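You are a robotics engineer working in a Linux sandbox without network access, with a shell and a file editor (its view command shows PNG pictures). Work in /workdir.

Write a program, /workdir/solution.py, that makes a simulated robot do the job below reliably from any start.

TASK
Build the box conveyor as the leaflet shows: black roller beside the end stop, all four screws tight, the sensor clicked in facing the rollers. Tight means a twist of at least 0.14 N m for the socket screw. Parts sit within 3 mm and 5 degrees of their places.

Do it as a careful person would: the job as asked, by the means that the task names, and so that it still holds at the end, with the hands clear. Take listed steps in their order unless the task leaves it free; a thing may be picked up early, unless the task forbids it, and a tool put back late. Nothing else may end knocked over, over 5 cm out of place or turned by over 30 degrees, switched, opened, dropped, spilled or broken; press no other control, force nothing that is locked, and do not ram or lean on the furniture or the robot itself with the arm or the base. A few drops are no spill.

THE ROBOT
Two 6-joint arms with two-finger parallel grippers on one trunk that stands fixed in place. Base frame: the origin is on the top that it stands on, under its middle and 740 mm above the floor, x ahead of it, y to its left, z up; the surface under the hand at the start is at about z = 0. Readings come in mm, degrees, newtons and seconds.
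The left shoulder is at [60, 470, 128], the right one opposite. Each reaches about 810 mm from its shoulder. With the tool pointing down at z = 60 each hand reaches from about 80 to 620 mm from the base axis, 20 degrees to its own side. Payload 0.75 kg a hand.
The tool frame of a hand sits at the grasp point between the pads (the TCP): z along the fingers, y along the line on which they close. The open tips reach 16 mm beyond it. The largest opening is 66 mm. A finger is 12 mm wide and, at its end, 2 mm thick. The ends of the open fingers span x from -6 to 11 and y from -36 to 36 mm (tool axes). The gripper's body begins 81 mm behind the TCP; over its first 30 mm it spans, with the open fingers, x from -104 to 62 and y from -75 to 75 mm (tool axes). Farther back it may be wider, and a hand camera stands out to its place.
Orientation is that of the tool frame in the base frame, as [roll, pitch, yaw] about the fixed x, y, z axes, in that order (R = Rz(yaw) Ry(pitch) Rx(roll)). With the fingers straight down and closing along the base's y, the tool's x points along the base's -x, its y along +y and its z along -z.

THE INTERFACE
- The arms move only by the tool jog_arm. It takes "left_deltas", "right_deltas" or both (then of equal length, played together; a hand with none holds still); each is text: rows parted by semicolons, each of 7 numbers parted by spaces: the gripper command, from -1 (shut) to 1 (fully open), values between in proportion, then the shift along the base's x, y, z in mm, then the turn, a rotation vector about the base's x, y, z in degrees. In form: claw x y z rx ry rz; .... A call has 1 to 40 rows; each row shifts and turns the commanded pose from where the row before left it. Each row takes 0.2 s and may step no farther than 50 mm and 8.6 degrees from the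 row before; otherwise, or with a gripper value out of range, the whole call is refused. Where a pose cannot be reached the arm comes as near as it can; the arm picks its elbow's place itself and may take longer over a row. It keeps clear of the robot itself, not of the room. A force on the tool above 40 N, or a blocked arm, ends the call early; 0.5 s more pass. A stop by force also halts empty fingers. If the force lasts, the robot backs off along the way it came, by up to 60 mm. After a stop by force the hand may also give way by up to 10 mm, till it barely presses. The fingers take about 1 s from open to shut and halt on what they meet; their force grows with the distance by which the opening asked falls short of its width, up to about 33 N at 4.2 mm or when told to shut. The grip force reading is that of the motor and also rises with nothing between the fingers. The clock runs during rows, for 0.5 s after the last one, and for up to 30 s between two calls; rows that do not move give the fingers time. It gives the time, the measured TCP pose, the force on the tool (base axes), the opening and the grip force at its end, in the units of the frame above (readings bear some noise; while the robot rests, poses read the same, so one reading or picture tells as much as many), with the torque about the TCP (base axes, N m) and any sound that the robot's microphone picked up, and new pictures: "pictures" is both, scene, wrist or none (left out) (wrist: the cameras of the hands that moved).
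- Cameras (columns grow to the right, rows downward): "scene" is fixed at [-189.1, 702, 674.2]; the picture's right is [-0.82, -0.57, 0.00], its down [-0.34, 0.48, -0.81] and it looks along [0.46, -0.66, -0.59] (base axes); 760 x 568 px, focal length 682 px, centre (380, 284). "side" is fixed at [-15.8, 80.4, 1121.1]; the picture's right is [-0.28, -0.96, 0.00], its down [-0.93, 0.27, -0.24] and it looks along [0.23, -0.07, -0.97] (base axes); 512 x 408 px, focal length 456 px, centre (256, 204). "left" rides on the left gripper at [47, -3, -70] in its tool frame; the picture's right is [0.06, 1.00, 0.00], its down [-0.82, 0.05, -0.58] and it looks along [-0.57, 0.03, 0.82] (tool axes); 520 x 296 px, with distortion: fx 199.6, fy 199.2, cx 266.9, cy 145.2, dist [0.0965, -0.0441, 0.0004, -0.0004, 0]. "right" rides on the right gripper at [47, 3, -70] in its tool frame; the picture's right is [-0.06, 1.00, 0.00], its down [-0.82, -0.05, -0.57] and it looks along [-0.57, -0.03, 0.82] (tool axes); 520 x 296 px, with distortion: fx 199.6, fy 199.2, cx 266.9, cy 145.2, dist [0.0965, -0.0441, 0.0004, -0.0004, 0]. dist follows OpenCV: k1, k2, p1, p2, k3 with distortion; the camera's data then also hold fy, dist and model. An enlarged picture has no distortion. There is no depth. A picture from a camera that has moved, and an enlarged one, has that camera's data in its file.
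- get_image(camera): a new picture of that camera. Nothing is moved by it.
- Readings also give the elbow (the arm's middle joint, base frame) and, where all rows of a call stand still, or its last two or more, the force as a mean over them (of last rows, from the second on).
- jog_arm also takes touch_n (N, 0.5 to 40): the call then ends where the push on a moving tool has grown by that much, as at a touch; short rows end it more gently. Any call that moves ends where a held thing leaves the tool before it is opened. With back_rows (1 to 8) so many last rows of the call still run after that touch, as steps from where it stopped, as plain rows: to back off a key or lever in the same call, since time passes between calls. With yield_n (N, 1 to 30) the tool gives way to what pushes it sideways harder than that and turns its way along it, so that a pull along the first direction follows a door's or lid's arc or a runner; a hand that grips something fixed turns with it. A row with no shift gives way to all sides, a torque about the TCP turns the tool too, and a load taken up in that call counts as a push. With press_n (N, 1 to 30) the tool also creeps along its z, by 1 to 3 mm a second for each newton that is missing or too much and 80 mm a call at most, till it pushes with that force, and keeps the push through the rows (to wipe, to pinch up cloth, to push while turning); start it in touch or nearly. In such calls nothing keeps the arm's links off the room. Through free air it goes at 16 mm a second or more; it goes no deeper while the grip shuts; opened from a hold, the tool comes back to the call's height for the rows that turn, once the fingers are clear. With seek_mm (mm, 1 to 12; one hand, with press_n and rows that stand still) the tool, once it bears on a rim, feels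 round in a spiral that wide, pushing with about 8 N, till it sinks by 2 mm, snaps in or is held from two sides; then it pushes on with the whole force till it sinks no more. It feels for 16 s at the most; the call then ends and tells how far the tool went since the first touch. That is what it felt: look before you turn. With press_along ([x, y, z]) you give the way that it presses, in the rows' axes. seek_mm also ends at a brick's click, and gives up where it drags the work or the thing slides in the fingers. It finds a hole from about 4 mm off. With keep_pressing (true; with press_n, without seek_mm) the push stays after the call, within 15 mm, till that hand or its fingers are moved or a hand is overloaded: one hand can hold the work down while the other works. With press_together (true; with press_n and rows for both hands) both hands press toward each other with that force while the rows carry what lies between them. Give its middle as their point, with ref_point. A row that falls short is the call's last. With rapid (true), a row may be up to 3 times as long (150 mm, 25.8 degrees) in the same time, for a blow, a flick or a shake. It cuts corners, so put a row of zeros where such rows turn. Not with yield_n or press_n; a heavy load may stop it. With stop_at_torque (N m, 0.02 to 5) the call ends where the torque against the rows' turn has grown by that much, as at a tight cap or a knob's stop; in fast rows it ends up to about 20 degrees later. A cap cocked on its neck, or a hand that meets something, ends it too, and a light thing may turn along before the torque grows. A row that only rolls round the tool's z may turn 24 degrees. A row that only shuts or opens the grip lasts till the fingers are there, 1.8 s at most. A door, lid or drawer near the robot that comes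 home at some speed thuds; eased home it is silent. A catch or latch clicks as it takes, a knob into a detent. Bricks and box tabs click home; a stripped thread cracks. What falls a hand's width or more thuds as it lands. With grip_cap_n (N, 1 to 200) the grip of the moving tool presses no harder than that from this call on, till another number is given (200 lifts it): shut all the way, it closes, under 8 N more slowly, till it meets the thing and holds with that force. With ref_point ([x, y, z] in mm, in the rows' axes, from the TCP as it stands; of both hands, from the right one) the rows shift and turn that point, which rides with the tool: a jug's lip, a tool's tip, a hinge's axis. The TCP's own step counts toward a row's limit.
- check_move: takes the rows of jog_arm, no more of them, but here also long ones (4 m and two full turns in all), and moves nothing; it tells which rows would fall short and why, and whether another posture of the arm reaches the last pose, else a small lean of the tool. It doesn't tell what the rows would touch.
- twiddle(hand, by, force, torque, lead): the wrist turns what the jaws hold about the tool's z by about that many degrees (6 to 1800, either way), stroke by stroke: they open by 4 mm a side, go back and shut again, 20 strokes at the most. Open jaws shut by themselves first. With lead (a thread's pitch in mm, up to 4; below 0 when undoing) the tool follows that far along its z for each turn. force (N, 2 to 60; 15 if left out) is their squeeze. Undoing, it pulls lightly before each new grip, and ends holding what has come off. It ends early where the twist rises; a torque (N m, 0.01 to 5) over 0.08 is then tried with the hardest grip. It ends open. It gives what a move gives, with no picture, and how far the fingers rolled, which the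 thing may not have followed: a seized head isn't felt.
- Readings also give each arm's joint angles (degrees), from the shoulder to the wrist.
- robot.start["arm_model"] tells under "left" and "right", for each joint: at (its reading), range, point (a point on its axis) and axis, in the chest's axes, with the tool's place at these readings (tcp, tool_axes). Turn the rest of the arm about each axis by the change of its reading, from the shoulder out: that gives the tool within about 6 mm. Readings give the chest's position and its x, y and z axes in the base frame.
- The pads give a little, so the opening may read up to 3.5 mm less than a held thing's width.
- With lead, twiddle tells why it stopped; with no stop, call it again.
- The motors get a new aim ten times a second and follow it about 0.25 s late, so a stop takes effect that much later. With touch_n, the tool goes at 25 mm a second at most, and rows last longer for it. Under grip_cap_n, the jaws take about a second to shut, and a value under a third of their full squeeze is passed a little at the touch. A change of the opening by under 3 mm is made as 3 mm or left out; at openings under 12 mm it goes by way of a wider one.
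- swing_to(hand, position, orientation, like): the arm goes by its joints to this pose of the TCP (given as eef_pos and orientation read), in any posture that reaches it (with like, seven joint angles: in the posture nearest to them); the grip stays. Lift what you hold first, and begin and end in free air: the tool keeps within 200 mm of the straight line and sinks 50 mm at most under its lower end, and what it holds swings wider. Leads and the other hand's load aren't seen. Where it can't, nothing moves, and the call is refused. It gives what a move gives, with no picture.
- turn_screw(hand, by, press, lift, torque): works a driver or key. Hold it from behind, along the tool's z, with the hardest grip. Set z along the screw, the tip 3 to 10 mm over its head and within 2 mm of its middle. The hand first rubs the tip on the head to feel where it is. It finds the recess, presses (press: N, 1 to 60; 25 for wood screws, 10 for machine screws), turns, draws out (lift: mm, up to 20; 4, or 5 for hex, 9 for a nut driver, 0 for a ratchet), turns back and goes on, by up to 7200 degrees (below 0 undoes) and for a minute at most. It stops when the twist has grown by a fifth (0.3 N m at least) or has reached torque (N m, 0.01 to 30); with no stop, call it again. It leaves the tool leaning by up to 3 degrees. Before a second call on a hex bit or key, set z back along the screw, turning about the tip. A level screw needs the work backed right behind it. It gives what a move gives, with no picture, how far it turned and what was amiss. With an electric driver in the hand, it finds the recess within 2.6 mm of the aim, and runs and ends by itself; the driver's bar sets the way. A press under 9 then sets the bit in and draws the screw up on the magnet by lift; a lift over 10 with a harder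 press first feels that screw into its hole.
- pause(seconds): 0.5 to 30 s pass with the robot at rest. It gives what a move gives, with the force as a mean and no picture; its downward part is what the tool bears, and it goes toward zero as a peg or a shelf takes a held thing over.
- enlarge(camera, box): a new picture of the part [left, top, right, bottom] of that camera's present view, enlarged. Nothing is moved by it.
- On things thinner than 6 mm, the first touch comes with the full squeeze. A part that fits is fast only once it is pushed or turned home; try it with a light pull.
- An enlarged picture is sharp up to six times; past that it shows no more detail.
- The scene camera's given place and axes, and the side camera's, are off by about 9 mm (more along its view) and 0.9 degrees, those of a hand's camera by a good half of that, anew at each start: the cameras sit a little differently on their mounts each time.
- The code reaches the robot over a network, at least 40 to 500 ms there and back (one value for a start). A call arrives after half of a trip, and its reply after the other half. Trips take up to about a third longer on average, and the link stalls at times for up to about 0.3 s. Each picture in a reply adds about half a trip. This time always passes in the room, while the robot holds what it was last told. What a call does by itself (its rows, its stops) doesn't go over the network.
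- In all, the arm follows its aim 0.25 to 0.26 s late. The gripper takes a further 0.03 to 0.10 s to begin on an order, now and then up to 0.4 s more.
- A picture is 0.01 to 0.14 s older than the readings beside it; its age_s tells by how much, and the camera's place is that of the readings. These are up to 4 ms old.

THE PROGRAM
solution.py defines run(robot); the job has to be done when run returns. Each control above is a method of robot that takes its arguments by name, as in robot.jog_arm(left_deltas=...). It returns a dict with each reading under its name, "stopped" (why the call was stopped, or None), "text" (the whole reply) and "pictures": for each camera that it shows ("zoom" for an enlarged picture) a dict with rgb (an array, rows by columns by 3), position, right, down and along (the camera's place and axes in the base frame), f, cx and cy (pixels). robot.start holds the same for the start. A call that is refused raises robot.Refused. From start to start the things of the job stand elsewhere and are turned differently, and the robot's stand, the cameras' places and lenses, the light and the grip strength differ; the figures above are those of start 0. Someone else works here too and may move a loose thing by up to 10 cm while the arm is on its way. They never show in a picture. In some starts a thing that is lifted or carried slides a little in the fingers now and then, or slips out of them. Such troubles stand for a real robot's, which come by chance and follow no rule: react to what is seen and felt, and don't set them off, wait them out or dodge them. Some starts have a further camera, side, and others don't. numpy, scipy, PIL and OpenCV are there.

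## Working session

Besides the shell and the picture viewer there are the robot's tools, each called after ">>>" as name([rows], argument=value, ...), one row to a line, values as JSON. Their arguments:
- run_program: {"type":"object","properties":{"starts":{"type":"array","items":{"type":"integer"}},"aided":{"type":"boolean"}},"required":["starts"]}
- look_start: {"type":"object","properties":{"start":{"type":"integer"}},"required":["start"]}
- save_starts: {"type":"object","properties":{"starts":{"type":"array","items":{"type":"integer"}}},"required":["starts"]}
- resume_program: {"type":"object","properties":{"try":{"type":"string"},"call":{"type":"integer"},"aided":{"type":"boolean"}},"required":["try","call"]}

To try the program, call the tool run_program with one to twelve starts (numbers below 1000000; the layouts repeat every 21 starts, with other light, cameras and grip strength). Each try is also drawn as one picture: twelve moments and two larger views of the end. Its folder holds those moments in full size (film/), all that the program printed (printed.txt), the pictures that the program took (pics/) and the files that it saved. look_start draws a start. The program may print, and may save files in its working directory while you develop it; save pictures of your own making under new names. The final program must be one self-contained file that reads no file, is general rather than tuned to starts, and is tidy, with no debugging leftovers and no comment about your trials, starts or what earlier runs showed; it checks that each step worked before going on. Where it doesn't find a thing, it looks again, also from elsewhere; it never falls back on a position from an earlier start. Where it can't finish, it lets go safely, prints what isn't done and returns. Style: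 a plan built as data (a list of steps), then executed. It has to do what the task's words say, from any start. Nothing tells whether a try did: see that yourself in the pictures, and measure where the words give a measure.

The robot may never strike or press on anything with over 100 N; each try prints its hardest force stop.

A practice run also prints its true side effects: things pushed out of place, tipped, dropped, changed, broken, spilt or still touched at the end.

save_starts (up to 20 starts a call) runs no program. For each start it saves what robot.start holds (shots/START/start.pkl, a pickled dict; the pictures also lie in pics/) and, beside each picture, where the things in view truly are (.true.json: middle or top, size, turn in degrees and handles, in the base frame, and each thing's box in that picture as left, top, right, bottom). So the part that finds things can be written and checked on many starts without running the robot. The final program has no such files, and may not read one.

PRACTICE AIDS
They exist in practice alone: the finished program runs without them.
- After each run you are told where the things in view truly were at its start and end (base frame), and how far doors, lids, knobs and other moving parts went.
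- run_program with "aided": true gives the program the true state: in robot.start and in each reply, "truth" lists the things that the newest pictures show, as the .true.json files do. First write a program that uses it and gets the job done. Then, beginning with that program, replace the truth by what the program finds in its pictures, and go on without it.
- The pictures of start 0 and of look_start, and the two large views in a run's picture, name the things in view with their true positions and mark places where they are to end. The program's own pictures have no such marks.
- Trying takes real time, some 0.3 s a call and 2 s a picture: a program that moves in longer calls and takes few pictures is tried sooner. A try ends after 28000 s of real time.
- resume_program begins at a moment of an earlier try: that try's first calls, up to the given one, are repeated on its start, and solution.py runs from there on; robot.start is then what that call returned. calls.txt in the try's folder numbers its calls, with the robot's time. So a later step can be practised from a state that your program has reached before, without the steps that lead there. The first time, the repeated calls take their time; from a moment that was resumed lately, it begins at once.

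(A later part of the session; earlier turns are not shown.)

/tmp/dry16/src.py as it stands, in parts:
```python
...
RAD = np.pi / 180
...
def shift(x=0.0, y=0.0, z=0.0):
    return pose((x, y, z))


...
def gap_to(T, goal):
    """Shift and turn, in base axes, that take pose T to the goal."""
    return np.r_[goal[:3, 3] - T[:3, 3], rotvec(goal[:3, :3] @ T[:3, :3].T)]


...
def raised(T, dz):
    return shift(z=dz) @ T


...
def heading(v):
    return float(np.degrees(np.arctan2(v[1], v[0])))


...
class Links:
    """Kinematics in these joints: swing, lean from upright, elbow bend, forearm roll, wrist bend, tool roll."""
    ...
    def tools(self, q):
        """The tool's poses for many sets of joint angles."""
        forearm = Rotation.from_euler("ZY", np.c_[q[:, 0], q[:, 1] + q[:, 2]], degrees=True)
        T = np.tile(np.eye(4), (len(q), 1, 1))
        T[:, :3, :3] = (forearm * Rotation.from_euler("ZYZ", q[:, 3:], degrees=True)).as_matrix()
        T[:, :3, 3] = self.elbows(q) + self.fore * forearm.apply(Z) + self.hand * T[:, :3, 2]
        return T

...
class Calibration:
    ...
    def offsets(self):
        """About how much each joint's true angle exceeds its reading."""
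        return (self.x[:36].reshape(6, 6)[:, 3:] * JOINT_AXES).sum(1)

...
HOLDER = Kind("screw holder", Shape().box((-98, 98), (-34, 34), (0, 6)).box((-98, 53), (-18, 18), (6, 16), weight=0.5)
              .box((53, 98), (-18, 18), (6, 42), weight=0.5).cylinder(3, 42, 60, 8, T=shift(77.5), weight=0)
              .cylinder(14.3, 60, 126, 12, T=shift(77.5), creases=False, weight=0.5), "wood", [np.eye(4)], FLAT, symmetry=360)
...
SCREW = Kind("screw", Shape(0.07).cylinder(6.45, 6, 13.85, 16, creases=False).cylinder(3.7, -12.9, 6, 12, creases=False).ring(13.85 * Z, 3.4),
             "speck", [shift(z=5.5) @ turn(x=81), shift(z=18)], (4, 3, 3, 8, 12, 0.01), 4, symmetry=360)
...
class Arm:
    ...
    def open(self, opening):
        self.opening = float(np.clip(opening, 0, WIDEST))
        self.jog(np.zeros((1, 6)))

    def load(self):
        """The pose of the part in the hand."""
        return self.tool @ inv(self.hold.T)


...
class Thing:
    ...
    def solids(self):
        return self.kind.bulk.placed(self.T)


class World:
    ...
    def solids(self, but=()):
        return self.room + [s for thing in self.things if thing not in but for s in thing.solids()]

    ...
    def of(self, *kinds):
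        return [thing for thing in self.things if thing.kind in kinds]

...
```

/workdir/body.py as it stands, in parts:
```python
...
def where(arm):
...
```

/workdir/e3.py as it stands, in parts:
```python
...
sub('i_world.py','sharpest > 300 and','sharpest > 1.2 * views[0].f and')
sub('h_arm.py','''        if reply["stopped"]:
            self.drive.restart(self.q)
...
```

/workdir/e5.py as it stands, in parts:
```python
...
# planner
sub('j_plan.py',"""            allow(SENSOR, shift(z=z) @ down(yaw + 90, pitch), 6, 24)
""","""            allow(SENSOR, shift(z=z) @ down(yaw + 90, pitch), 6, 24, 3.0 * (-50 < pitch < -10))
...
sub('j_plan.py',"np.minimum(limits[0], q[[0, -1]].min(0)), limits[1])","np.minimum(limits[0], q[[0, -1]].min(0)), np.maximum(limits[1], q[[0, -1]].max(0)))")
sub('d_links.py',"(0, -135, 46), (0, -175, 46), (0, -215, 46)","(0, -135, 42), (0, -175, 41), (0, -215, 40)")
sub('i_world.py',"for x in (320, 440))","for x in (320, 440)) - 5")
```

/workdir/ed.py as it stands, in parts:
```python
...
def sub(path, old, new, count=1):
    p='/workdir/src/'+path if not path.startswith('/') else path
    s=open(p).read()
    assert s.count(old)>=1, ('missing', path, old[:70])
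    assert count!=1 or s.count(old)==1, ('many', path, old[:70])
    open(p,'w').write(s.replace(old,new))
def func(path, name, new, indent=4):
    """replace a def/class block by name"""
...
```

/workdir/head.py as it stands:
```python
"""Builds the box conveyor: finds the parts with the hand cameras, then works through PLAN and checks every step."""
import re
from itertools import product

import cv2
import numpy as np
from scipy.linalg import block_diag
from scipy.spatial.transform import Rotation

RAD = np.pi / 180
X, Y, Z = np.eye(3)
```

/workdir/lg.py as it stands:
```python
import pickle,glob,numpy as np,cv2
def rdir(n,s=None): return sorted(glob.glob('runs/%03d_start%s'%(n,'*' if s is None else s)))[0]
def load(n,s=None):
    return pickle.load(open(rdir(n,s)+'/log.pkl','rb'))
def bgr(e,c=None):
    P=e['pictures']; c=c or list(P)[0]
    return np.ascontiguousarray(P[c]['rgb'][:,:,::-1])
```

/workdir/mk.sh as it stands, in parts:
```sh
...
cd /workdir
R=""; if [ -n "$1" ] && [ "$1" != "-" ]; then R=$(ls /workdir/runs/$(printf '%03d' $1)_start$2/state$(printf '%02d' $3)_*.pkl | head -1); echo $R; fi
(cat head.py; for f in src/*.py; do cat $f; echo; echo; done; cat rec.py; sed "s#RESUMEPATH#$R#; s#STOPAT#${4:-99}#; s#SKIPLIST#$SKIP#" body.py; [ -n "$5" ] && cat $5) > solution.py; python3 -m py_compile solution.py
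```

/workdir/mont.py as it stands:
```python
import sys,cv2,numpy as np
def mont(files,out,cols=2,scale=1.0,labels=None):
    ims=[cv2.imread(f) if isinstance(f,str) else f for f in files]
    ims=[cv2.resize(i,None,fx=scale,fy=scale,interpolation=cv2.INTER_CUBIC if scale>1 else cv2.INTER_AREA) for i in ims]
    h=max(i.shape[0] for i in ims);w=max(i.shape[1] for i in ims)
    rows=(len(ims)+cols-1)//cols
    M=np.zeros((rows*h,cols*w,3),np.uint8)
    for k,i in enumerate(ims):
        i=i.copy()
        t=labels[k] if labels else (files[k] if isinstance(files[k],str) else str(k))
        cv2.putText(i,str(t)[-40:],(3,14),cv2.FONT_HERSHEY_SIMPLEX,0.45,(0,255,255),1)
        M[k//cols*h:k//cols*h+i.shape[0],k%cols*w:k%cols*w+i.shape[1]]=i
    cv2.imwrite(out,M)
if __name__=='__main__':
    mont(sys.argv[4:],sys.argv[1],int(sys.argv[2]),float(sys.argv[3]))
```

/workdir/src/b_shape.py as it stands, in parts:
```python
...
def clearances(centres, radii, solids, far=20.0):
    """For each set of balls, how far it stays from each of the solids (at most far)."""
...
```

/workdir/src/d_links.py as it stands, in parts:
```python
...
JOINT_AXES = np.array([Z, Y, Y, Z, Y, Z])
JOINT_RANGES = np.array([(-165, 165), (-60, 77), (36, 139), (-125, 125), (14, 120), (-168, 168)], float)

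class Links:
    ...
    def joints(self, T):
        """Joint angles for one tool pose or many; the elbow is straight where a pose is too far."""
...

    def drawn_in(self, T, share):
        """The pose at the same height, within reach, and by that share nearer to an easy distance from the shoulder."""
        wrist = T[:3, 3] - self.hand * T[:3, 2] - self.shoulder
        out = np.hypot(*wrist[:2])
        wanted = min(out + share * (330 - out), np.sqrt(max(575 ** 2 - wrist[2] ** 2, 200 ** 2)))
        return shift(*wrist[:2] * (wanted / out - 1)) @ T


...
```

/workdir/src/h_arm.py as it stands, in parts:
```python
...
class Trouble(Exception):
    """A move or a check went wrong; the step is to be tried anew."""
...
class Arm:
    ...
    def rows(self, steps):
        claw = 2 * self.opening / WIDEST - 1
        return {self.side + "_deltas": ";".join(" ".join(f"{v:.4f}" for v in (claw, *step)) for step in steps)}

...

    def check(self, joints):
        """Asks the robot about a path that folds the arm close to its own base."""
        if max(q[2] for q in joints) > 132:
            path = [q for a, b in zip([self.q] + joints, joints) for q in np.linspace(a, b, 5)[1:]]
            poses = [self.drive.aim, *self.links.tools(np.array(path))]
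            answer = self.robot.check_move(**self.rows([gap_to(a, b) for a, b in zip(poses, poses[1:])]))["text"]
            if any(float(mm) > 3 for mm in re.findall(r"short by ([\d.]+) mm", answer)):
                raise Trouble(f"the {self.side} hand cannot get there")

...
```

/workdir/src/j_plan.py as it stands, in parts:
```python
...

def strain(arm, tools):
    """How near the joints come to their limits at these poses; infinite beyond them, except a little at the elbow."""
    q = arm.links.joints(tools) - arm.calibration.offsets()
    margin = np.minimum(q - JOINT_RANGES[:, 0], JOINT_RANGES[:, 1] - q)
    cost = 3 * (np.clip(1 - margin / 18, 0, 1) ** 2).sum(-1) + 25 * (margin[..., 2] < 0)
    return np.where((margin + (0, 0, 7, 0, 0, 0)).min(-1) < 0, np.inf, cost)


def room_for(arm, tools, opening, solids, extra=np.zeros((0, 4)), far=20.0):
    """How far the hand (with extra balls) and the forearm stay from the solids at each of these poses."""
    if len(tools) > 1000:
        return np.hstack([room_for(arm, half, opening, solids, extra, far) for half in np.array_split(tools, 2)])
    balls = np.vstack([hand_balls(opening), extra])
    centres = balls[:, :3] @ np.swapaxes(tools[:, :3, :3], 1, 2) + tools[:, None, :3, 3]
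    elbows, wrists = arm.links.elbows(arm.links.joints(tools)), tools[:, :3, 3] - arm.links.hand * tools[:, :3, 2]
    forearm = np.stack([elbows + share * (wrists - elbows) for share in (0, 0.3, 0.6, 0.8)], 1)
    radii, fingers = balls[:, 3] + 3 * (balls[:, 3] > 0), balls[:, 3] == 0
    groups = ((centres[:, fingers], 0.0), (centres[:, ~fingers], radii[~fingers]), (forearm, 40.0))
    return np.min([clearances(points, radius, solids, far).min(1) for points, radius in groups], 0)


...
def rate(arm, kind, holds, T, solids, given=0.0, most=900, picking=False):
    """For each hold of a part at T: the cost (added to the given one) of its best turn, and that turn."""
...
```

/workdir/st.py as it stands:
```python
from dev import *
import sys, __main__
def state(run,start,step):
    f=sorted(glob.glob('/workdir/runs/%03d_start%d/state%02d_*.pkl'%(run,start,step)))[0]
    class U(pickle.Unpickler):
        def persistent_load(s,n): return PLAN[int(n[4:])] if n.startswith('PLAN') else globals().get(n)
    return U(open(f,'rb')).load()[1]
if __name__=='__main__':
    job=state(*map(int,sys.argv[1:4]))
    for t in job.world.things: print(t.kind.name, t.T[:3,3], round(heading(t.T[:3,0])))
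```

```bash
cd /workdir && cat > an38.py <<'E'
from dev import *
from scipy.optimize import minimize
D=[d+('right',28) for s in (17,38) for d in pickle.load(open('runs/032_start%d/out.pkl'%s,'rb'))]+[d for s in (32,2) for d in pickle.load(open('runs/033_start%d/out.pkl'%s,'rb'))]
s=pickle.load(open('shots/17/start.pkl','rb'))
L=Links(s['arm_model']['right'],np.array(s['chest position']))
Q=np.array([d[0] for d in D]); bad=np.array(['every row' not in d[1] for d in D]); G=np.array([d[3] for d in D],float); left=np.array([d[2]=='left' for d in D])
T=L.tools(Q); print(len(D),bad.mean())
foot=np.einsum('nji,nj->ni',T[:,:3,:3],np.array([60,-470,22.])-T[:,:3,3])
np.savez('an38.npz',Q=Q,bad=bad,T=T,G=G,left=left)
rng=np.random.default_rng(0)
def feat(p,ns,nf):
    A=p[:4*ns].reshape(ns,4); B=p[4*ns:].reshape(nf,4)
    d=[np.linalg.norm(foot-a[:3],axis=1)-a[3] for a in A]
    for b in B:
        for k in (1,-1): d.append(np.linalg.norm(foot-np.c_[b[0]+0*G,k*(b[1]+G/2),b[2]+0*G],axis=1)-b[3])
    return -np.log(np.exp(-np.array(d)/1.0).sum(0)+1e-300)*1.0
for ns,nf in ((2,1),(2,2),(3,2),(3,3),(4,2)):
    best=None
    for t in range(3):
        p=np.r_[np.array([(5,0,-90,174),(-65,0,-122,162),(0,50,-107,150),(0,-50,-107,150)])[:ns].ravel(),np.array([(2,5,-15,143),(3,40,-107,150),(0,20,-60,150)])[:nf].ravel()]+rng.normal(size=4*(ns+nf))*5
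        f=lambda p: np.logaddexp(0,np.where(bad,1,-1)*feat(p,ns,nf)/2).sum()
        r=minimize(f,p,method='BFGS',options=dict(maxiter=200))
        if best is None or r.fun<best.fun: best=r
    x=feat(best.x,ns,nf); print(ns,nf,round(best.fun),((x<0)!=bad).sum(),'worst bad',np.sort(x[bad])[-30::3].round(), 'good at',np.sort(x[~bad])[:4].round()); print(best.x.reshape(-1,4).round().tolist())
    print('  ',[(g,l,int((((x<0)!=bad)&(G==g)&(left==l)).sum()),int(((x>6)&bad&(G==g)&(left==l)).sum())) for g,l in sorted(set(zip(G.tolist(),left.tolist())))])
for k in np.flatnonzero(bad&(x>8)): print(round(x[k]),G[k],left[k],Q[k].round(),foot[k].round(),D[k][1][38:130])
E
python3 an38.py
```

```text
3000 0.3303333333333333
2 1 955 317 worst bad [ 9. 10. 10. 11. 12. 12. 13. 14. 15. 20.] good at [-16. -15. -15. -14.]
[[-7.0, -0.0, -131.0, 201.0], [-79.0, 1.0, -123.0, 153.0], [1.0, 2.0, -22.0, 147.0]]
   [(0.0, False, 54, 6), (20.0, True, 59, 7), (28.0, False, 62, 15), (45.0, False, 39, 8), (66.0, False, 51, 12), (66.0, True, 52, 10)]
2 2 883 307 worst bad [ 9.  9. 10. 10. 10. 11. 12. 13. 15. 17.] good at [-15. -14. -13. -12.]
[[-7.0, -0.0, -133.0, 201.0], [-80.0, 1.0, -123.0, 153.0], [2.0, 2.0, -1.0, 131.0], [1.0, 1.0, -48.0, 156.0]]
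   [(0.0, False, 52, 6), (20.0, True, 54, 6), (28.0, False, 62, 15), (45.0, False, 35, 6), (66.0, False, 55, 13), (66.0, True, 49, 7)]
3 2 802 295 worst bad [ 8.  8.  8.  9. 10. 10. 10. 12. 15. 15.] good at [-14. -13. -12. -12.]
[[-2.0, -43.0, -106.0, 160.0], [-84.0, 2.0, -121.0, 149.0], [-2.0, 12.0, -119.0, 188.0], [2.0, 2.0, -0.0, 131.0], [1.0, 1.0, -46.0, 155.0]]
   [(0.0, False, 48, 4), (20.0, True, 50, 2), (28.0, False, 61, 8), (45.0, False, 34, 5), (66.0, False, 51, 12), (66.0, True, 51, 7)]
3 3 802 295 worst bad [ 8.  8.  8.  9. 10. 10. 10. 12. 15. 15.] good at [-14. -13. -12. -12.]
[[-2.0, -43.0, -106.0, 160.0], [-84.0, 2.0, -121.0, 149.0], [-2.0, 12.0, -119.0, 188.0], [2.0, 2.0, -0.0, 131.0], [1.0, 1.0, -46.0, 155.0], [-2.0, 8.0, -67.0, 135.0]]
   [(0.0, False, 48, 4), (20.0, True, 50, 2), (28.0, False, 61, 8), (45.0, False, 34, 5), (66.0, False, 51, 12), (66.0, True, 51, 7)]
4 2 824 294 worst bad [ 8.  8.  8.  9. 10. 11. 11. 13. 15. 19.] good at [-14. -14. -14. -13.]
[[-6.0, 3.0, -116.0, 190.0], [-85.0, 2.0, -121.0, 148.0], [16.0, 78.0, -82.0, 119.0], [-1.0, -43.0, -102.0, 160.0], [1.0, 1.0, -19.0, 145.0], [2.0, 44.0, -114.0, 135.0]]
   [(0.0, False, 52, 4), (20.0, True, 55, 3), (28.0, False, 51, 8), (45.0, False, 40, 8), (66.0, False, 49, 10), (66.0, True, 47, 8)]
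9 28.0 False [ 52.   6. 138. -56.  70. -85.] [-214.   59.  -54.] w 4: the arm would meet the robot's body; short by 7.0 mm and 2.0 degrees; no clear posture 
10 28.0 False [-36. -33. 145. -34. 105. -20.] [-98. 126.  23.] w 4: the arm would meet the robot's body; short by 31.0 mm and 5.0 degrees; no clear posture
25 28.0 False [   6.  -33.  146.  -50.   86. -158.] [ -93. -185.  -29.] w 4: the arm would meet the robot's body; short by 11.0 mm and 2.0 degrees; no clear posture
11 28.0 False [ -39.  -24.  146.   38.   92. -126.] [140.  81.   5.] w 4: the arm would meet the robot's body; short by 15.0 mm and 3.0 degrees; no clear posture
9 28.0 False [ -25.    9.  136.  -40.   54. -115.] [-207.   30.  -28.] w 4: the arm would meet the robot's body; short by 10.0 mm and 3.0 degrees; no clear posture
8 0.0 False [-11. -34. 152.  49.  89. -63.] [149. -97. -43.] w 4: the arm would meet the robot's body; short by 6.0 mm and 1.0 degrees; no clear posture 
12 45.0 False [  7. -26. 138. -22.  83.  42.] [125.  37.  76.] w 4: the arm would meet the robot's body; short by 5.0 mm and 1.0 degrees; no clear posture 
11 45.0 False [ 26.  -0. 128.  12. 100. -94.] [ 67.  -5. 122.] w 4: the arm would meet the robot's body; short by 16.0 mm and 3.0 degrees; another posture 
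8 45.0 False [ 54. -13. 146. -31.  37. -54.] [-13. 197. -50.] w 4: the arm would meet the robot's body; short by 6.0 mm and 1.0 degrees; no clear posture 
16 66.0 False [ 29. -33. 150.  53.  73. 146.] [-139.  146.  -53.] w 4: the arm would meet the robot's body; short by 30.0 mm and 6.0 degrees; no clear posture
9 66.0 False [-40.   1. 140.  39.  31. 146.] [-231.   45.  -82.] w 4: the arm would meet the robot's body; short by 8.0 mm and 3.0 degrees; no clear posture 
12 66.0 True [  -9.  -35.  150.   46.   89. -128.] [146. 104. -29.]  4: the arm would meet the robot's body; short by 32.0 mm and 6.0 degrees; no clear posture 
10 66.0 True [ -6. -24. 145.  26.  54. -89.] [117. 136.  -3.]  4: the arm would meet the robot's body; short by 4.0 mm and 1.0 degrees; no clear posture r
13 66.0 True [ 15.  11. 123.   9.  85.  84.] [-42. -91. 122.]  4: the arm would meet the robot's body; short by 5.0 mm and 1.0 degrees; no clear posture r
9 20.0 True [ 27.  11. 125.  -7.  88.  14.] [ 65.  21. 121.]  4: the arm would meet the robot's body; short by 6.0 mm and 1.0 degrees; no clear posture r
15 0.0 False [ 35. -13. 144.  45.  88. 133.] [-129.  132.  -15.] w 4: the arm would meet the robot's body; short by 9.0 mm and 2.0 degrees; no clear posture 
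8 45.0 False [-22. -25. 146. -36.  97. 121.] [149. -51.   7.] w 4: the arm would meet the robot's body; short by 24.0 mm and 4.0 degrees; no clear posture
19 45.0 False [ -23.    8.  123.   -8.   97. -145.] [-46. -22. 138.] w 4: the arm would meet the robot's body; short by 4.0 mm and 1.0 degrees; no clear posture 
14 66.0 False [-45.  11. 122. -10.  93. -37.] [  5.  74. 135.] w 4: the arm would meet the robot's body; short by 12.0 mm and 3.0 degrees; no clear posture
17 66.0 False [ -50.    9.  122.   10.   88. -127.] [ -1.  96. 130.] w 4: the arm would meet the robot's body; short by 5.0 mm and 1.0 degrees; no clear posture 
11 66.0 False [  12.   -2.  142.  -22.   26. -129.] [-203.   98.  -77.] w 4: the arm would meet the robot's body; short by 4.0 mm and 1.0 degrees; no clear posture 
11 66.0 False [-10. -22. 146. -20.  48. -97.] [-107.  146.  -11.] w 4: the arm would meet the robot's body; short by 6.0 mm and 1.0 degrees; no clear posture 
10 66.0 False [ 55. -27. 146.  47.  78. 122.] [-185.   74.  -24.] w 4: the arm would meet the robot's body; short by 9.0 mm and 2.0 degrees; no clear posture 
13 66.0 True [  32.   -4.  127.    8.   81. -107.] [ 13. 117. 115.]  4: the arm would meet the robot's body; short by 7.0 mm and 1.0 degrees; no clear posture r
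11 66.0 True [  1.   3. 145.  49.  55. -52.] [173. -65. -53.]  4: the arm would meet the robot's body; short by 5.0 mm and 1.0 degrees; no clear posture r
22 20.0 True [  22.  -33.  145.  -41.   83. -159.] [ -98. -154.    3.]  4: the arm would meet the robot's body; short by 17.0 mm and 3.0 degrees; no clear posture 
```

```bash
cd /workdir && cat ed.py && python3 - <<'E'
from ed import *
sub('d_links.py','(36, 139)','(36, 165)')
sub('d_links.py','''    def drawn_in(''','''    def fold_room(self, tools, gap):
        """How far the hand stays from the wide berth that the robot keeps round the foot of the arm."""
        balls = np.array([(-7, 0, -131, 76), (-80, 0, -123, 28), (1, gap / 2 + 2, -22, 22), (1, -gap / 2 - 2, -22, 22)])
        centres = balls[:, :3] @ np.swapaxes(tools[:, :3, :3], 1, 2) + tools[:, None, :3, 3]
        return (np.linalg.norm(centres - (*self.shoulder[:2], 22), axis=2) - 125 - balls[:, 3]).min(1)

    def drawn_in(''')
func('j_plan.py','strain','''def strain(arm, tools):
    """How near the joints come to their limits at these poses; infinite beyond them."""
    q = arm.links.joints(tools) - arm.calibration.offsets()
    margin = np.minimum(q - JOINT_RANGES[:, 0], JOINT_RANGES[:, 1] - q)
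    return np.where(margin.min(-1) < 0, np.inf, 3 * (np.clip(1 - margin / 18, 0, 1) ** 2).sum(-1))
''')
sub('j_plan.py','''    elbows, wrists = arm.links.elbows(arm.links.joints(tools)), tools''','''    q = arm.links.joints(tools)
    elbows, wrists = arm.links.elbows(q), tools''')
sub('j_plan.py','''(forearm, 40.0))
    return np.min([clearances(points, radius, solids, far).min(1) for points, radius in groups], 0)''','''(forearm, np.array([72.0, 45, 40, 40])))
    folding = arm.links.fold_room(arm.links.tools(q - arm.calibration.offsets()), opening)
    return np.min([folding] + [clearances(points, radius, solids, far).min(1) for points, radius in groups], 0)''')
func('h_arm.py','check','''    def check(self, joints):
        """Asks the robot about a path that folds the arm close to its own foot."""
        path = [q for a, b in zip([self.q] + joints, joints) for q in np.linspace(a, b, 5)[1:]]
        poses = np.array([self.drive.aim, *self.links.tools(np.array(path))])
        if self.links.fold_room(poses[1:], self.gap).min() < 25:
            if "fall short" in self.robot.check_move(**self.rows([gap_to(a, b) for a, b in zip(poses, poses[1:])]))["text"]:
                raise Trouble(f"the {self.side} hand cannot get there")
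''','    ')
E
git diff --stat 2>/dev/null; diff src_bak_031/h_arm.py src/h_arm.py; diff src_bak_031/j_plan.py src/j_plan.py; grep -n "def clearances" -A22 src/b_shape.py
cat > t13.py <<'E'
from st import *
def show(run,start,step,near=None):
    job=state(run,start,step); w=job.world
    for t in w.of(SCREW):
        r=np.hypot(*(t.T[:2,3]-(60,-470)))
        if r>190: continue
        arm=job.arms[1]; base=np.array([h.cost for h in SCREW.holds]); S=w.solids([t])
        costs,turns=rate(arm,SCREW,SCREW.holds,t.T,S,base,30000,True)
        print(run,start,t.T[:3,3],'r',round(r),'feasible',np.isfinite(costs).sum())
        for k in np.argsort(costs)[:4]:
            if np.isfinite(costs[k]):
                h=SCREW.holds[k]; T=t.T@turns[k]@h.T; ways=np.array([T,T@shift(z=-22),T@shift(z=-45),raised(T,22),raised(T,45)])
                q=arm.links.joints(ways)
                print('   cost %.0f'%costs[k],'open',h.opening,'tilt %.0f'%np.degrees(np.arccos(-T[2,2])),'q',q[0].round(),'room',room_for(arm,ways,h.opening,S).round(),'fold',arm.links.fold_room(arm.links.tools(q-arm.calibration.offsets()),h.opening).round())
if __name__=='__main__':
    for a in sys.argv[1:]: show(*map(int,a.split(',')))
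E
ls -d runs/*_start14 runs/*_start18 runs/*_start35 2>/dev/null; python3 t13.py 31,32,11 31,32,17 31,38,17 31,2,11
```

```text
import re
def sub(path, old, new, count=1):
    p='/workdir/src/'+path if not path.startswith('/') else path
    s=open(p).read()
    assert s.count(old)>=1, ('missing', path, old[:70])
    assert count!=1 or s.count(old)==1, ('many', path, old[:70])
    open(p,'w').write(s.replace(old,new))
def func(path, name, new, indent=4):
    """replace a def/class block by name"""
    p='/workdir/src/'+path
    s=open(p).read(); pad=' '*indent
    m=re.search(r'^%s(def|class) %s\b.*\n((%s .*|)\n)*'%(pad,name,pad),s+'\n',re.M)
    assert m, name
    old=m.group(0).rstrip('\n')
    import textwrap
    new=textwrap.indent(textwrap.dedent(new),pad)
    open(p,'w').write(s.replace(old,new.strip('\n')))
116:def clearances(centres, radii, solids, far=20.0):
117-    """For each set of balls, how far it stays from each of the solids (at most far)."""
118-    result = np.full((len(centres), len(solids)), far)
119-    if not result.size:
120-        return result
121-    centres, (low, high) = np.ascontiguousarray(np.moveaxis(centres, 2, 0)), bounds(solids)
122-    near = (((centres + radii).max(2).T[:, None] + far > low) & ((centres - radii).min(2).T[:, None] - far < high)).all(2)
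123-    for k in np.flatnonzero(near.any(0)):
124-        planes, each = solids[k][0], centres[:, near[:, k]]
125-        distance = (planes[:, :3] @ each.reshape(3, -1) + planes[:, 3:]).max(0).reshape(each.shape[1:]) - radii
126-        result[near[:, k], k] = np.minimum(distance.min(1), far)
127-    return result
runs/027_start14
31 32 [  82.08 -316.91    5.74] r 155 feasible 34
   cost 2 open 28 tilt 0 q [ 81. -13. 147.   0.  46.  -9.] room [18. 20. 20. 20. 20.] fold [ 3. 12. 19. 12. 19.]
   cost 3 open 42.5 tilt 0 q [ 81. -11. 146.   0.  46.  81.] room [11. 17. 20. 17. 20.] fold [-5. -0.  8. -0.  8.]
   cost 3 open 42.5 tilt 0 q [ 83. -12. 146.   0.  46. -98.] room [11. 17. 20. 17. 20.] fold [-5. -0.  8. -0.  8.]
   cost 3 open 28 tilt 0 q [ 81. -14. 147.   0.  47.  -9.] room [18. 20. 20. 20. 20.] fold [ 4. 12. 20. 12. 20.]
31 32 [ 187.48 -560.91    5.58] r 157 feasible 2
   cost 25 open 21 tilt 26 q [-73. -16. 153.  35.  49. -64.] room [1. 3. 4. 2. 2.] fold [-24. -11.  -4.  -8.   8.]
   cost 27 open 28 tilt 26 q [-73. -16. 153.  35.  49. -64.] room [1. 3. 4. 2. 2.] fold [-24. -11.  -4.  -8.   8.]
31 32 [ 187.4  -558.28    5.98] r 155 feasible 0
31 32 [ 186.77 -559.33    8.35] r 155 feasible 0
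31 38 [ 170.07 -489.49    8.15] r 112 feasible 0
31 2 [ 201.91 -410.39    5.74] r 154 feasible 47
   cost 0 open 28 tilt 0 q [ 20. -13. 147.  -0.  46. 132.] room [11. 17. 17. 17. 17.] fold [-14.  -9.  -0.  -9.  -0.]
   cost 1 open 28 tilt 0 q [ 20. -14. 147.  -0.  47. 132.] room [11. 17. 17. 17. 17.] fold [-13.  -8.   1.  -8.   1.]
   cost 1 open 28 tilt 14 q [ 32.  -4. 141. -10.  55. 151.] room [14. 20. 20. 19. 20.] fold [-9. -0. 11. -4.  4.]
   cost 1 open 28 tilt 14 q [ 31.  -4. 141. -10.  54. 151.] room [14. 20. 20. 18. 20.] fold [-10.  -1.  10.  -5.   3.]
31 2 [ 216.05 -556.95    5.74] r 179 feasible 21
   cost 4 open 28 tilt 17 q [-46. -10. 146.  25.  39. -49.] room [ 8. 17. 20. 12. 20.] fold [ 9. 20. 32. 23. 39.]
   cost 4 open 28 tilt 10 q [-39.  -2. 138.  12.  48. 148.] room [ 7.  9. 10.  7.  7.] fold [13. 31. 50. 30. 48.]
   cost 5 open 21 tilt 17 q [-46. -10. 146.  25.  39. -49.] room [ 8. 17. 20. 12. 20.] fold [ 9. 20. 32. 23. 39.]
   cost 6 open 21 tilt 10 q [-39.  -2. 138.  12.  48. 148.] room [ 7. 10. 12.  8.  9.] fold [13. 31. 50. 30. 48.]Traceback (most recent call last):
  File "<stdin>", line 10, in <module>
  File "/workdir/ed.py", line 13, in func
    assert m, name
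           ^
AssertionError: strain
```

```bash
cd /workdir && sed -i "s/f=sorted(glob.glob('\/workdir\/runs\/%03d_start%d\/state%02d_\*.pkl'%(run,start,step)))\[0\]/f=sorted(glob.glob('\/workdir\/runs\/%03d_start%d\/state%02d_*.pkl'%(run,start,step)),key=lambda n:'_end' in n)[0]/" st.py && sed -i 's/\.pkl | head -1/.pkl | awk '"'"'{print (index($0,"_end")>0), $0}'"'"' | sort | cut -d" " -f2 | head -1/' mk.sh && python3 - <<'E'
from ed import *
func('j_plan.py','strain','''def strain(arm, tools):
    """How near the joints come to their limits at these poses; infinite beyond them."""
    q = arm.links.joints(tools) - arm.calibration.offsets()
    margin = np.minimum(q - JOINT_RANGES[:, 0], JOINT_RANGES[:, 1] - q)
    return np.where(margin.min(-1) < 0, np.inf, 3 * (np.clip(1 - margin / 18, 0, 1) ** 2).sum(-1))
''',0)
sub('j_plan.py','''    elbows, wrists = arm.links.elbows(arm.links.joints(tools)), tools''','''    q = arm.links.joints(tools)
    elbows, wrists = arm.links.elbows(q), tools''')
sub('j_plan.py','''(forearm, 40.0))
    return np.min([clearances(points, radius, solids, far).min(1) for points, radius in groups], 0)''','''(forearm, np.array([72.0, 45, 40, 40])))
    folding = arm.links.fold_room(arm.links.tools(q - arm.calibration.offsets()), opening)
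    return np.min([folding] + [clearances(points, radius, solids, far).min(1) for points, radius in groups], 0)''')
func('h_arm.py','check','''    def check(self, joints):
        """Asks the robot about a path that folds the arm close to its own foot."""
        path = [q for a, b in zip([self.q] + joints, joints) for q in np.linspace(a, b, 5)[1:]]
        poses = np.array([self.drive.aim, *self.links.tools(np.array(path))])
        if self.links.fold_room(poses[1:], self.gap).min() < 25:
            if "fall short" in self.robot.check_move(**self.rows([gap_to(a, b) for a, b in zip(poses, poses[1:])]))["text"]:
                raise Trouble(f"the {self.side} hand cannot get there")
''')
E
python3 t13.py 31,32,11 31,38,17 31,2,11 27,14,11 31,40,11; cat mk.sh
```

```text
31 32 [  82.08 -316.91    5.74] r 155 feasible 24
   cost 3 open 28 tilt 14 q [ 84.  -1. 139.  -2.  56.  -5.] room [15. 20. 20. 19. 20.] fold [15. 24. 35. 19. 25.]
   cost 3 open 28 tilt 14 q [ 84.  -1. 138.  -2.  57.  -5.] room [16. 20. 20. 19. 20.] fold [16. 24. 36. 19. 26.]
   cost 4 open 28 tilt 29 q [ 85.  12. 130.  -3.  67.  -4.] room [20. 20. 20. 20. 20.] fold [23. 36. 51. 26. 32.]
   cost 4 open 28 tilt 10 q [ 68. -11. 145.  12.  49. -29.] room [ 6. 11. 19. 11. 19.] fold [ 6. 11. 19. 11. 19.]
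31 32 [ 187.48 -560.91    5.58] r 157 feasible 0
31 32 [ 187.4  -558.28    5.98] r 155 feasible 0
31 38 [ 187.75 -510.7     5.74] r 134 feasible 4
   cost 14 open 42.5 tilt 31 q [ -23.   11.  131.    4.   69. -158.] room [ 3. 15.  9.  8. 15.] fold [ 3. 18. 35.  8. 15.]
   cost 14 open 35.5 tilt 31 q [ -23.   11.  131.    4.   69. -158.] room [ 4. 15.  9.  9. 16.] fold [ 4. 19. 36.  9. 16.]
   cost 15 open 42.5 tilt 31 q [ -23.   11.  131.    4.   69. -158.] room [ 2. 15.  9.  6. 14.] fold [ 2. 17. 34.  6. 14.]
   cost 15 open 35.5 tilt 31 q [ -23.   11.  131.    4.   69. -158.] room [ 3. 15.  9.  8. 15.] fold [ 3. 18. 34.  8. 15.]
31 2 [ 201.91 -410.39    5.74] r 154 feasible 29
   cost 6 open 42.5 tilt 30 q [  3.  11. 132.  15.  65.  21.] room [ 4. 13. 16.  8. 15.] fold [ 4. 15. 30.  8. 15.]
   cost 8 open 35.5 tilt 30 q [  3.  11. 132.  15.  65.  21.] room [ 6. 13. 16. 10. 17.] fold [ 6. 18. 32. 10. 17.]
   cost 8 open 42.5 tilt 30 q [   4.   10.  132.   15.   65. -159.] room [ 3. 14. 20.  7. 14.] fold [ 3. 14. 29.  7. 14.]
   cost 9 open 21 tilt 31 q [ 32.  12. 130.  -9.  68. 149.] room [ 4. 17. 20.  8. 15.] fold [ 4. 17. 34.  8. 15.]
31 2 [ 216.05 -556.95    5.74] r 179 feasible 16
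   cost 4 open 28 tilt 17 q [-46. -10. 146.  25.  39. -49.] room [ 8. 17. 20. 12. 20.] fold [ 9. 20. 32. 23. 39.]
   cost 4 open 28 tilt 10 q [-39.  -2. 138.  12.  48. 148.] room [ 7.  9. 10.  7.  7.] fold [13. 31. 50. 30. 48.]
   cost 5 open 21 tilt 17 q [-46. -10. 146.  25.  39. -49.] room [ 8. 17. 20. 12. 20.] fold [ 9. 20. 32. 23. 39.]
   cost 6 open 21 tilt 10 q [-39.  -2. 138.  12.  48. 148.] room [ 7. 10. 12.  8.  9.] fold [13. 31. 50. 30. 48.]
27 14 [ 216.81 -504.74    5.93] r 161 feasible 31
   cost 2 open 28 tilt 0 q [ -14.   -9.  144.    0.   45. -139.] room [ 7. 16. 20. 16. 20.] fold [ 7. 16. 23. 16. 23.]
   cost 3 open 28 tilt 10 q [ -7.  -2. 139.  -8.  52.  55.] room [5. 7. 9. 5. 5.] fold [18. 24. 34. 22. 30.]
   cost 3 open 28 tilt 0 q [ -14.   -9.  143.    0.   46. -139.] room [ 8. 17. 20. 17. 20.] fold [ 8. 17. 24. 17. 24.]
   cost 3 open 28 tilt 16 q [ -25.    2.  135.   10.   57. -156.] room [18. 13.  8. 18. 18.] fold [21. 29. 41. 25. 32.]
27 14 [ 176.93 -399.6     5.93] r 136 feasible 14
   cost 4 open 28 tilt 19 q [ 36.   3. 136.  -2.  60. -36.] room [ 4. 11. 10.  8. 13.] fold [ 4. 15. 29.  8. 16.]
   cost 5 open 21 tilt 19 q [ 36.   3. 136.  -2.  60. -36.] room [ 5. 11. 10. 10. 13.] fold [ 5. 16. 30. 10. 18.]
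   cost 8 open 21 tilt 19 q [ 35.   2. 136.  -2.  60. 144.] room [ 4. 10.  5.  9. 14.] fold [ 4. 15. 29.  9. 17.]
   cost 9 open 28 tilt 19 q [ 35.   2. 136.  -2.  60. 144.] room [ 2. 10.  5.  7. 14.] fold [ 2. 13. 27.  7. 15.]
#!/bin/bash
# mk.sh [RUN START STEP [STOP [extra.py]]] : resume from the saved state before STEP;  mk.sh - - - STOP
cd /workdir
R=""; if [ -n "$1" ] && [ "$1" != "-" ]; then R=$(ls /workdir/runs/$(printf '%03d' $1)_start$2/state$(printf '%02d' $3)_*.pkl | awk '{print (index($0,"_end")>0), $0}' | sort | cut -d" " -f2 | head -1); echo $R; fi
(cat head.py; for f in src/*.py; do cat $f; echo; echo; done; cat rec.py; sed "s#RESUMEPATH#$R#; s#STOPAT#${4:-99}#; s#SKIPLIST#$SKIP#" body.py; [ -n "$5" ] && cat $5) > solution.py; python3 -m py_compile solution.py
```

```bash
cd /workdir && cat > t14.py <<'E'
from st import *
for run,start,step in ((31,32,17),(31,38,17)):
    job=state(run,start,step); w=job.world; t=w.of(SCREW)[0]; H=w.of(HOLDER)[0]; T0=H.T; arm=job.arms[1]
    print(t.T[:3,3],T0[:3,3],heading(T0[:3,0]),[s[1][:,1].max() for s in w.room][-2:])
    base=np.array([h.cost for h in SCREW.holds])
    for a in list(range(0,360,30))+[None]:
        H.T=shift(38*np.cos(a*RAD),38*np.sin(a*RAD))@T0 if a is not None else shift(500)@T0
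        costs,turns=rate(arm,SCREW,SCREW.holds,t.T,w.solids([t]),base,30000,True)
        print(a,np.isfinite(costs).sum(),np.sort(costs)[:3])
E
python3 t14.py
```

```text
[ 186.77 -559.33    8.35] [ 245.91 -469.66   -0.56] -102.28080323948495 [np.float64(-685.0), np.float64(126.03611955469738)]
0 11 [3.74 3.9  5.74]
30 11 [3.74 3.9  5.74]
60 9 [4.09 4.42 6.09]
90 12 [3.7  4.35 5.7 ]
120 4 [ 7.84  8.73 10.27]
150 0 [inf inf inf]
180 0 [inf inf inf]
210 0 [inf inf inf]
240 0 [inf inf inf]
270 3 [16.82 18.82 26.6 ]
300 3 [24.7  29.95 31.95]
330 11 [4.09 4.42 6.09]
None 29 [2.2 2.9 3.2]
[ 187.75 -510.7     5.74] [ 190.8  -342.65   -0.29] -70.68920853239597 [np.float64(-633.0), np.float64(128.05500028455154)]
0 4 [13.52 14.46 15.18]
30 4 [13.52 14.46 15.18]
60 4 [13.52 14.46 15.18]
90 4 [13.52 14.46 15.18]
120 4 [13.52 14.46 15.18]
150 4 [13.52 14.46 15.18]
180 4 [13.52 14.46 15.18]
210 4 [13.52 14.46 15.18]
240 0 [inf inf inf]
270 0 [inf inf inf]
300 4 [13.52 14.46 15.18]
330 4 [13.52 14.46 15.18]
None 4 [13.52 14.46 15.18]
```

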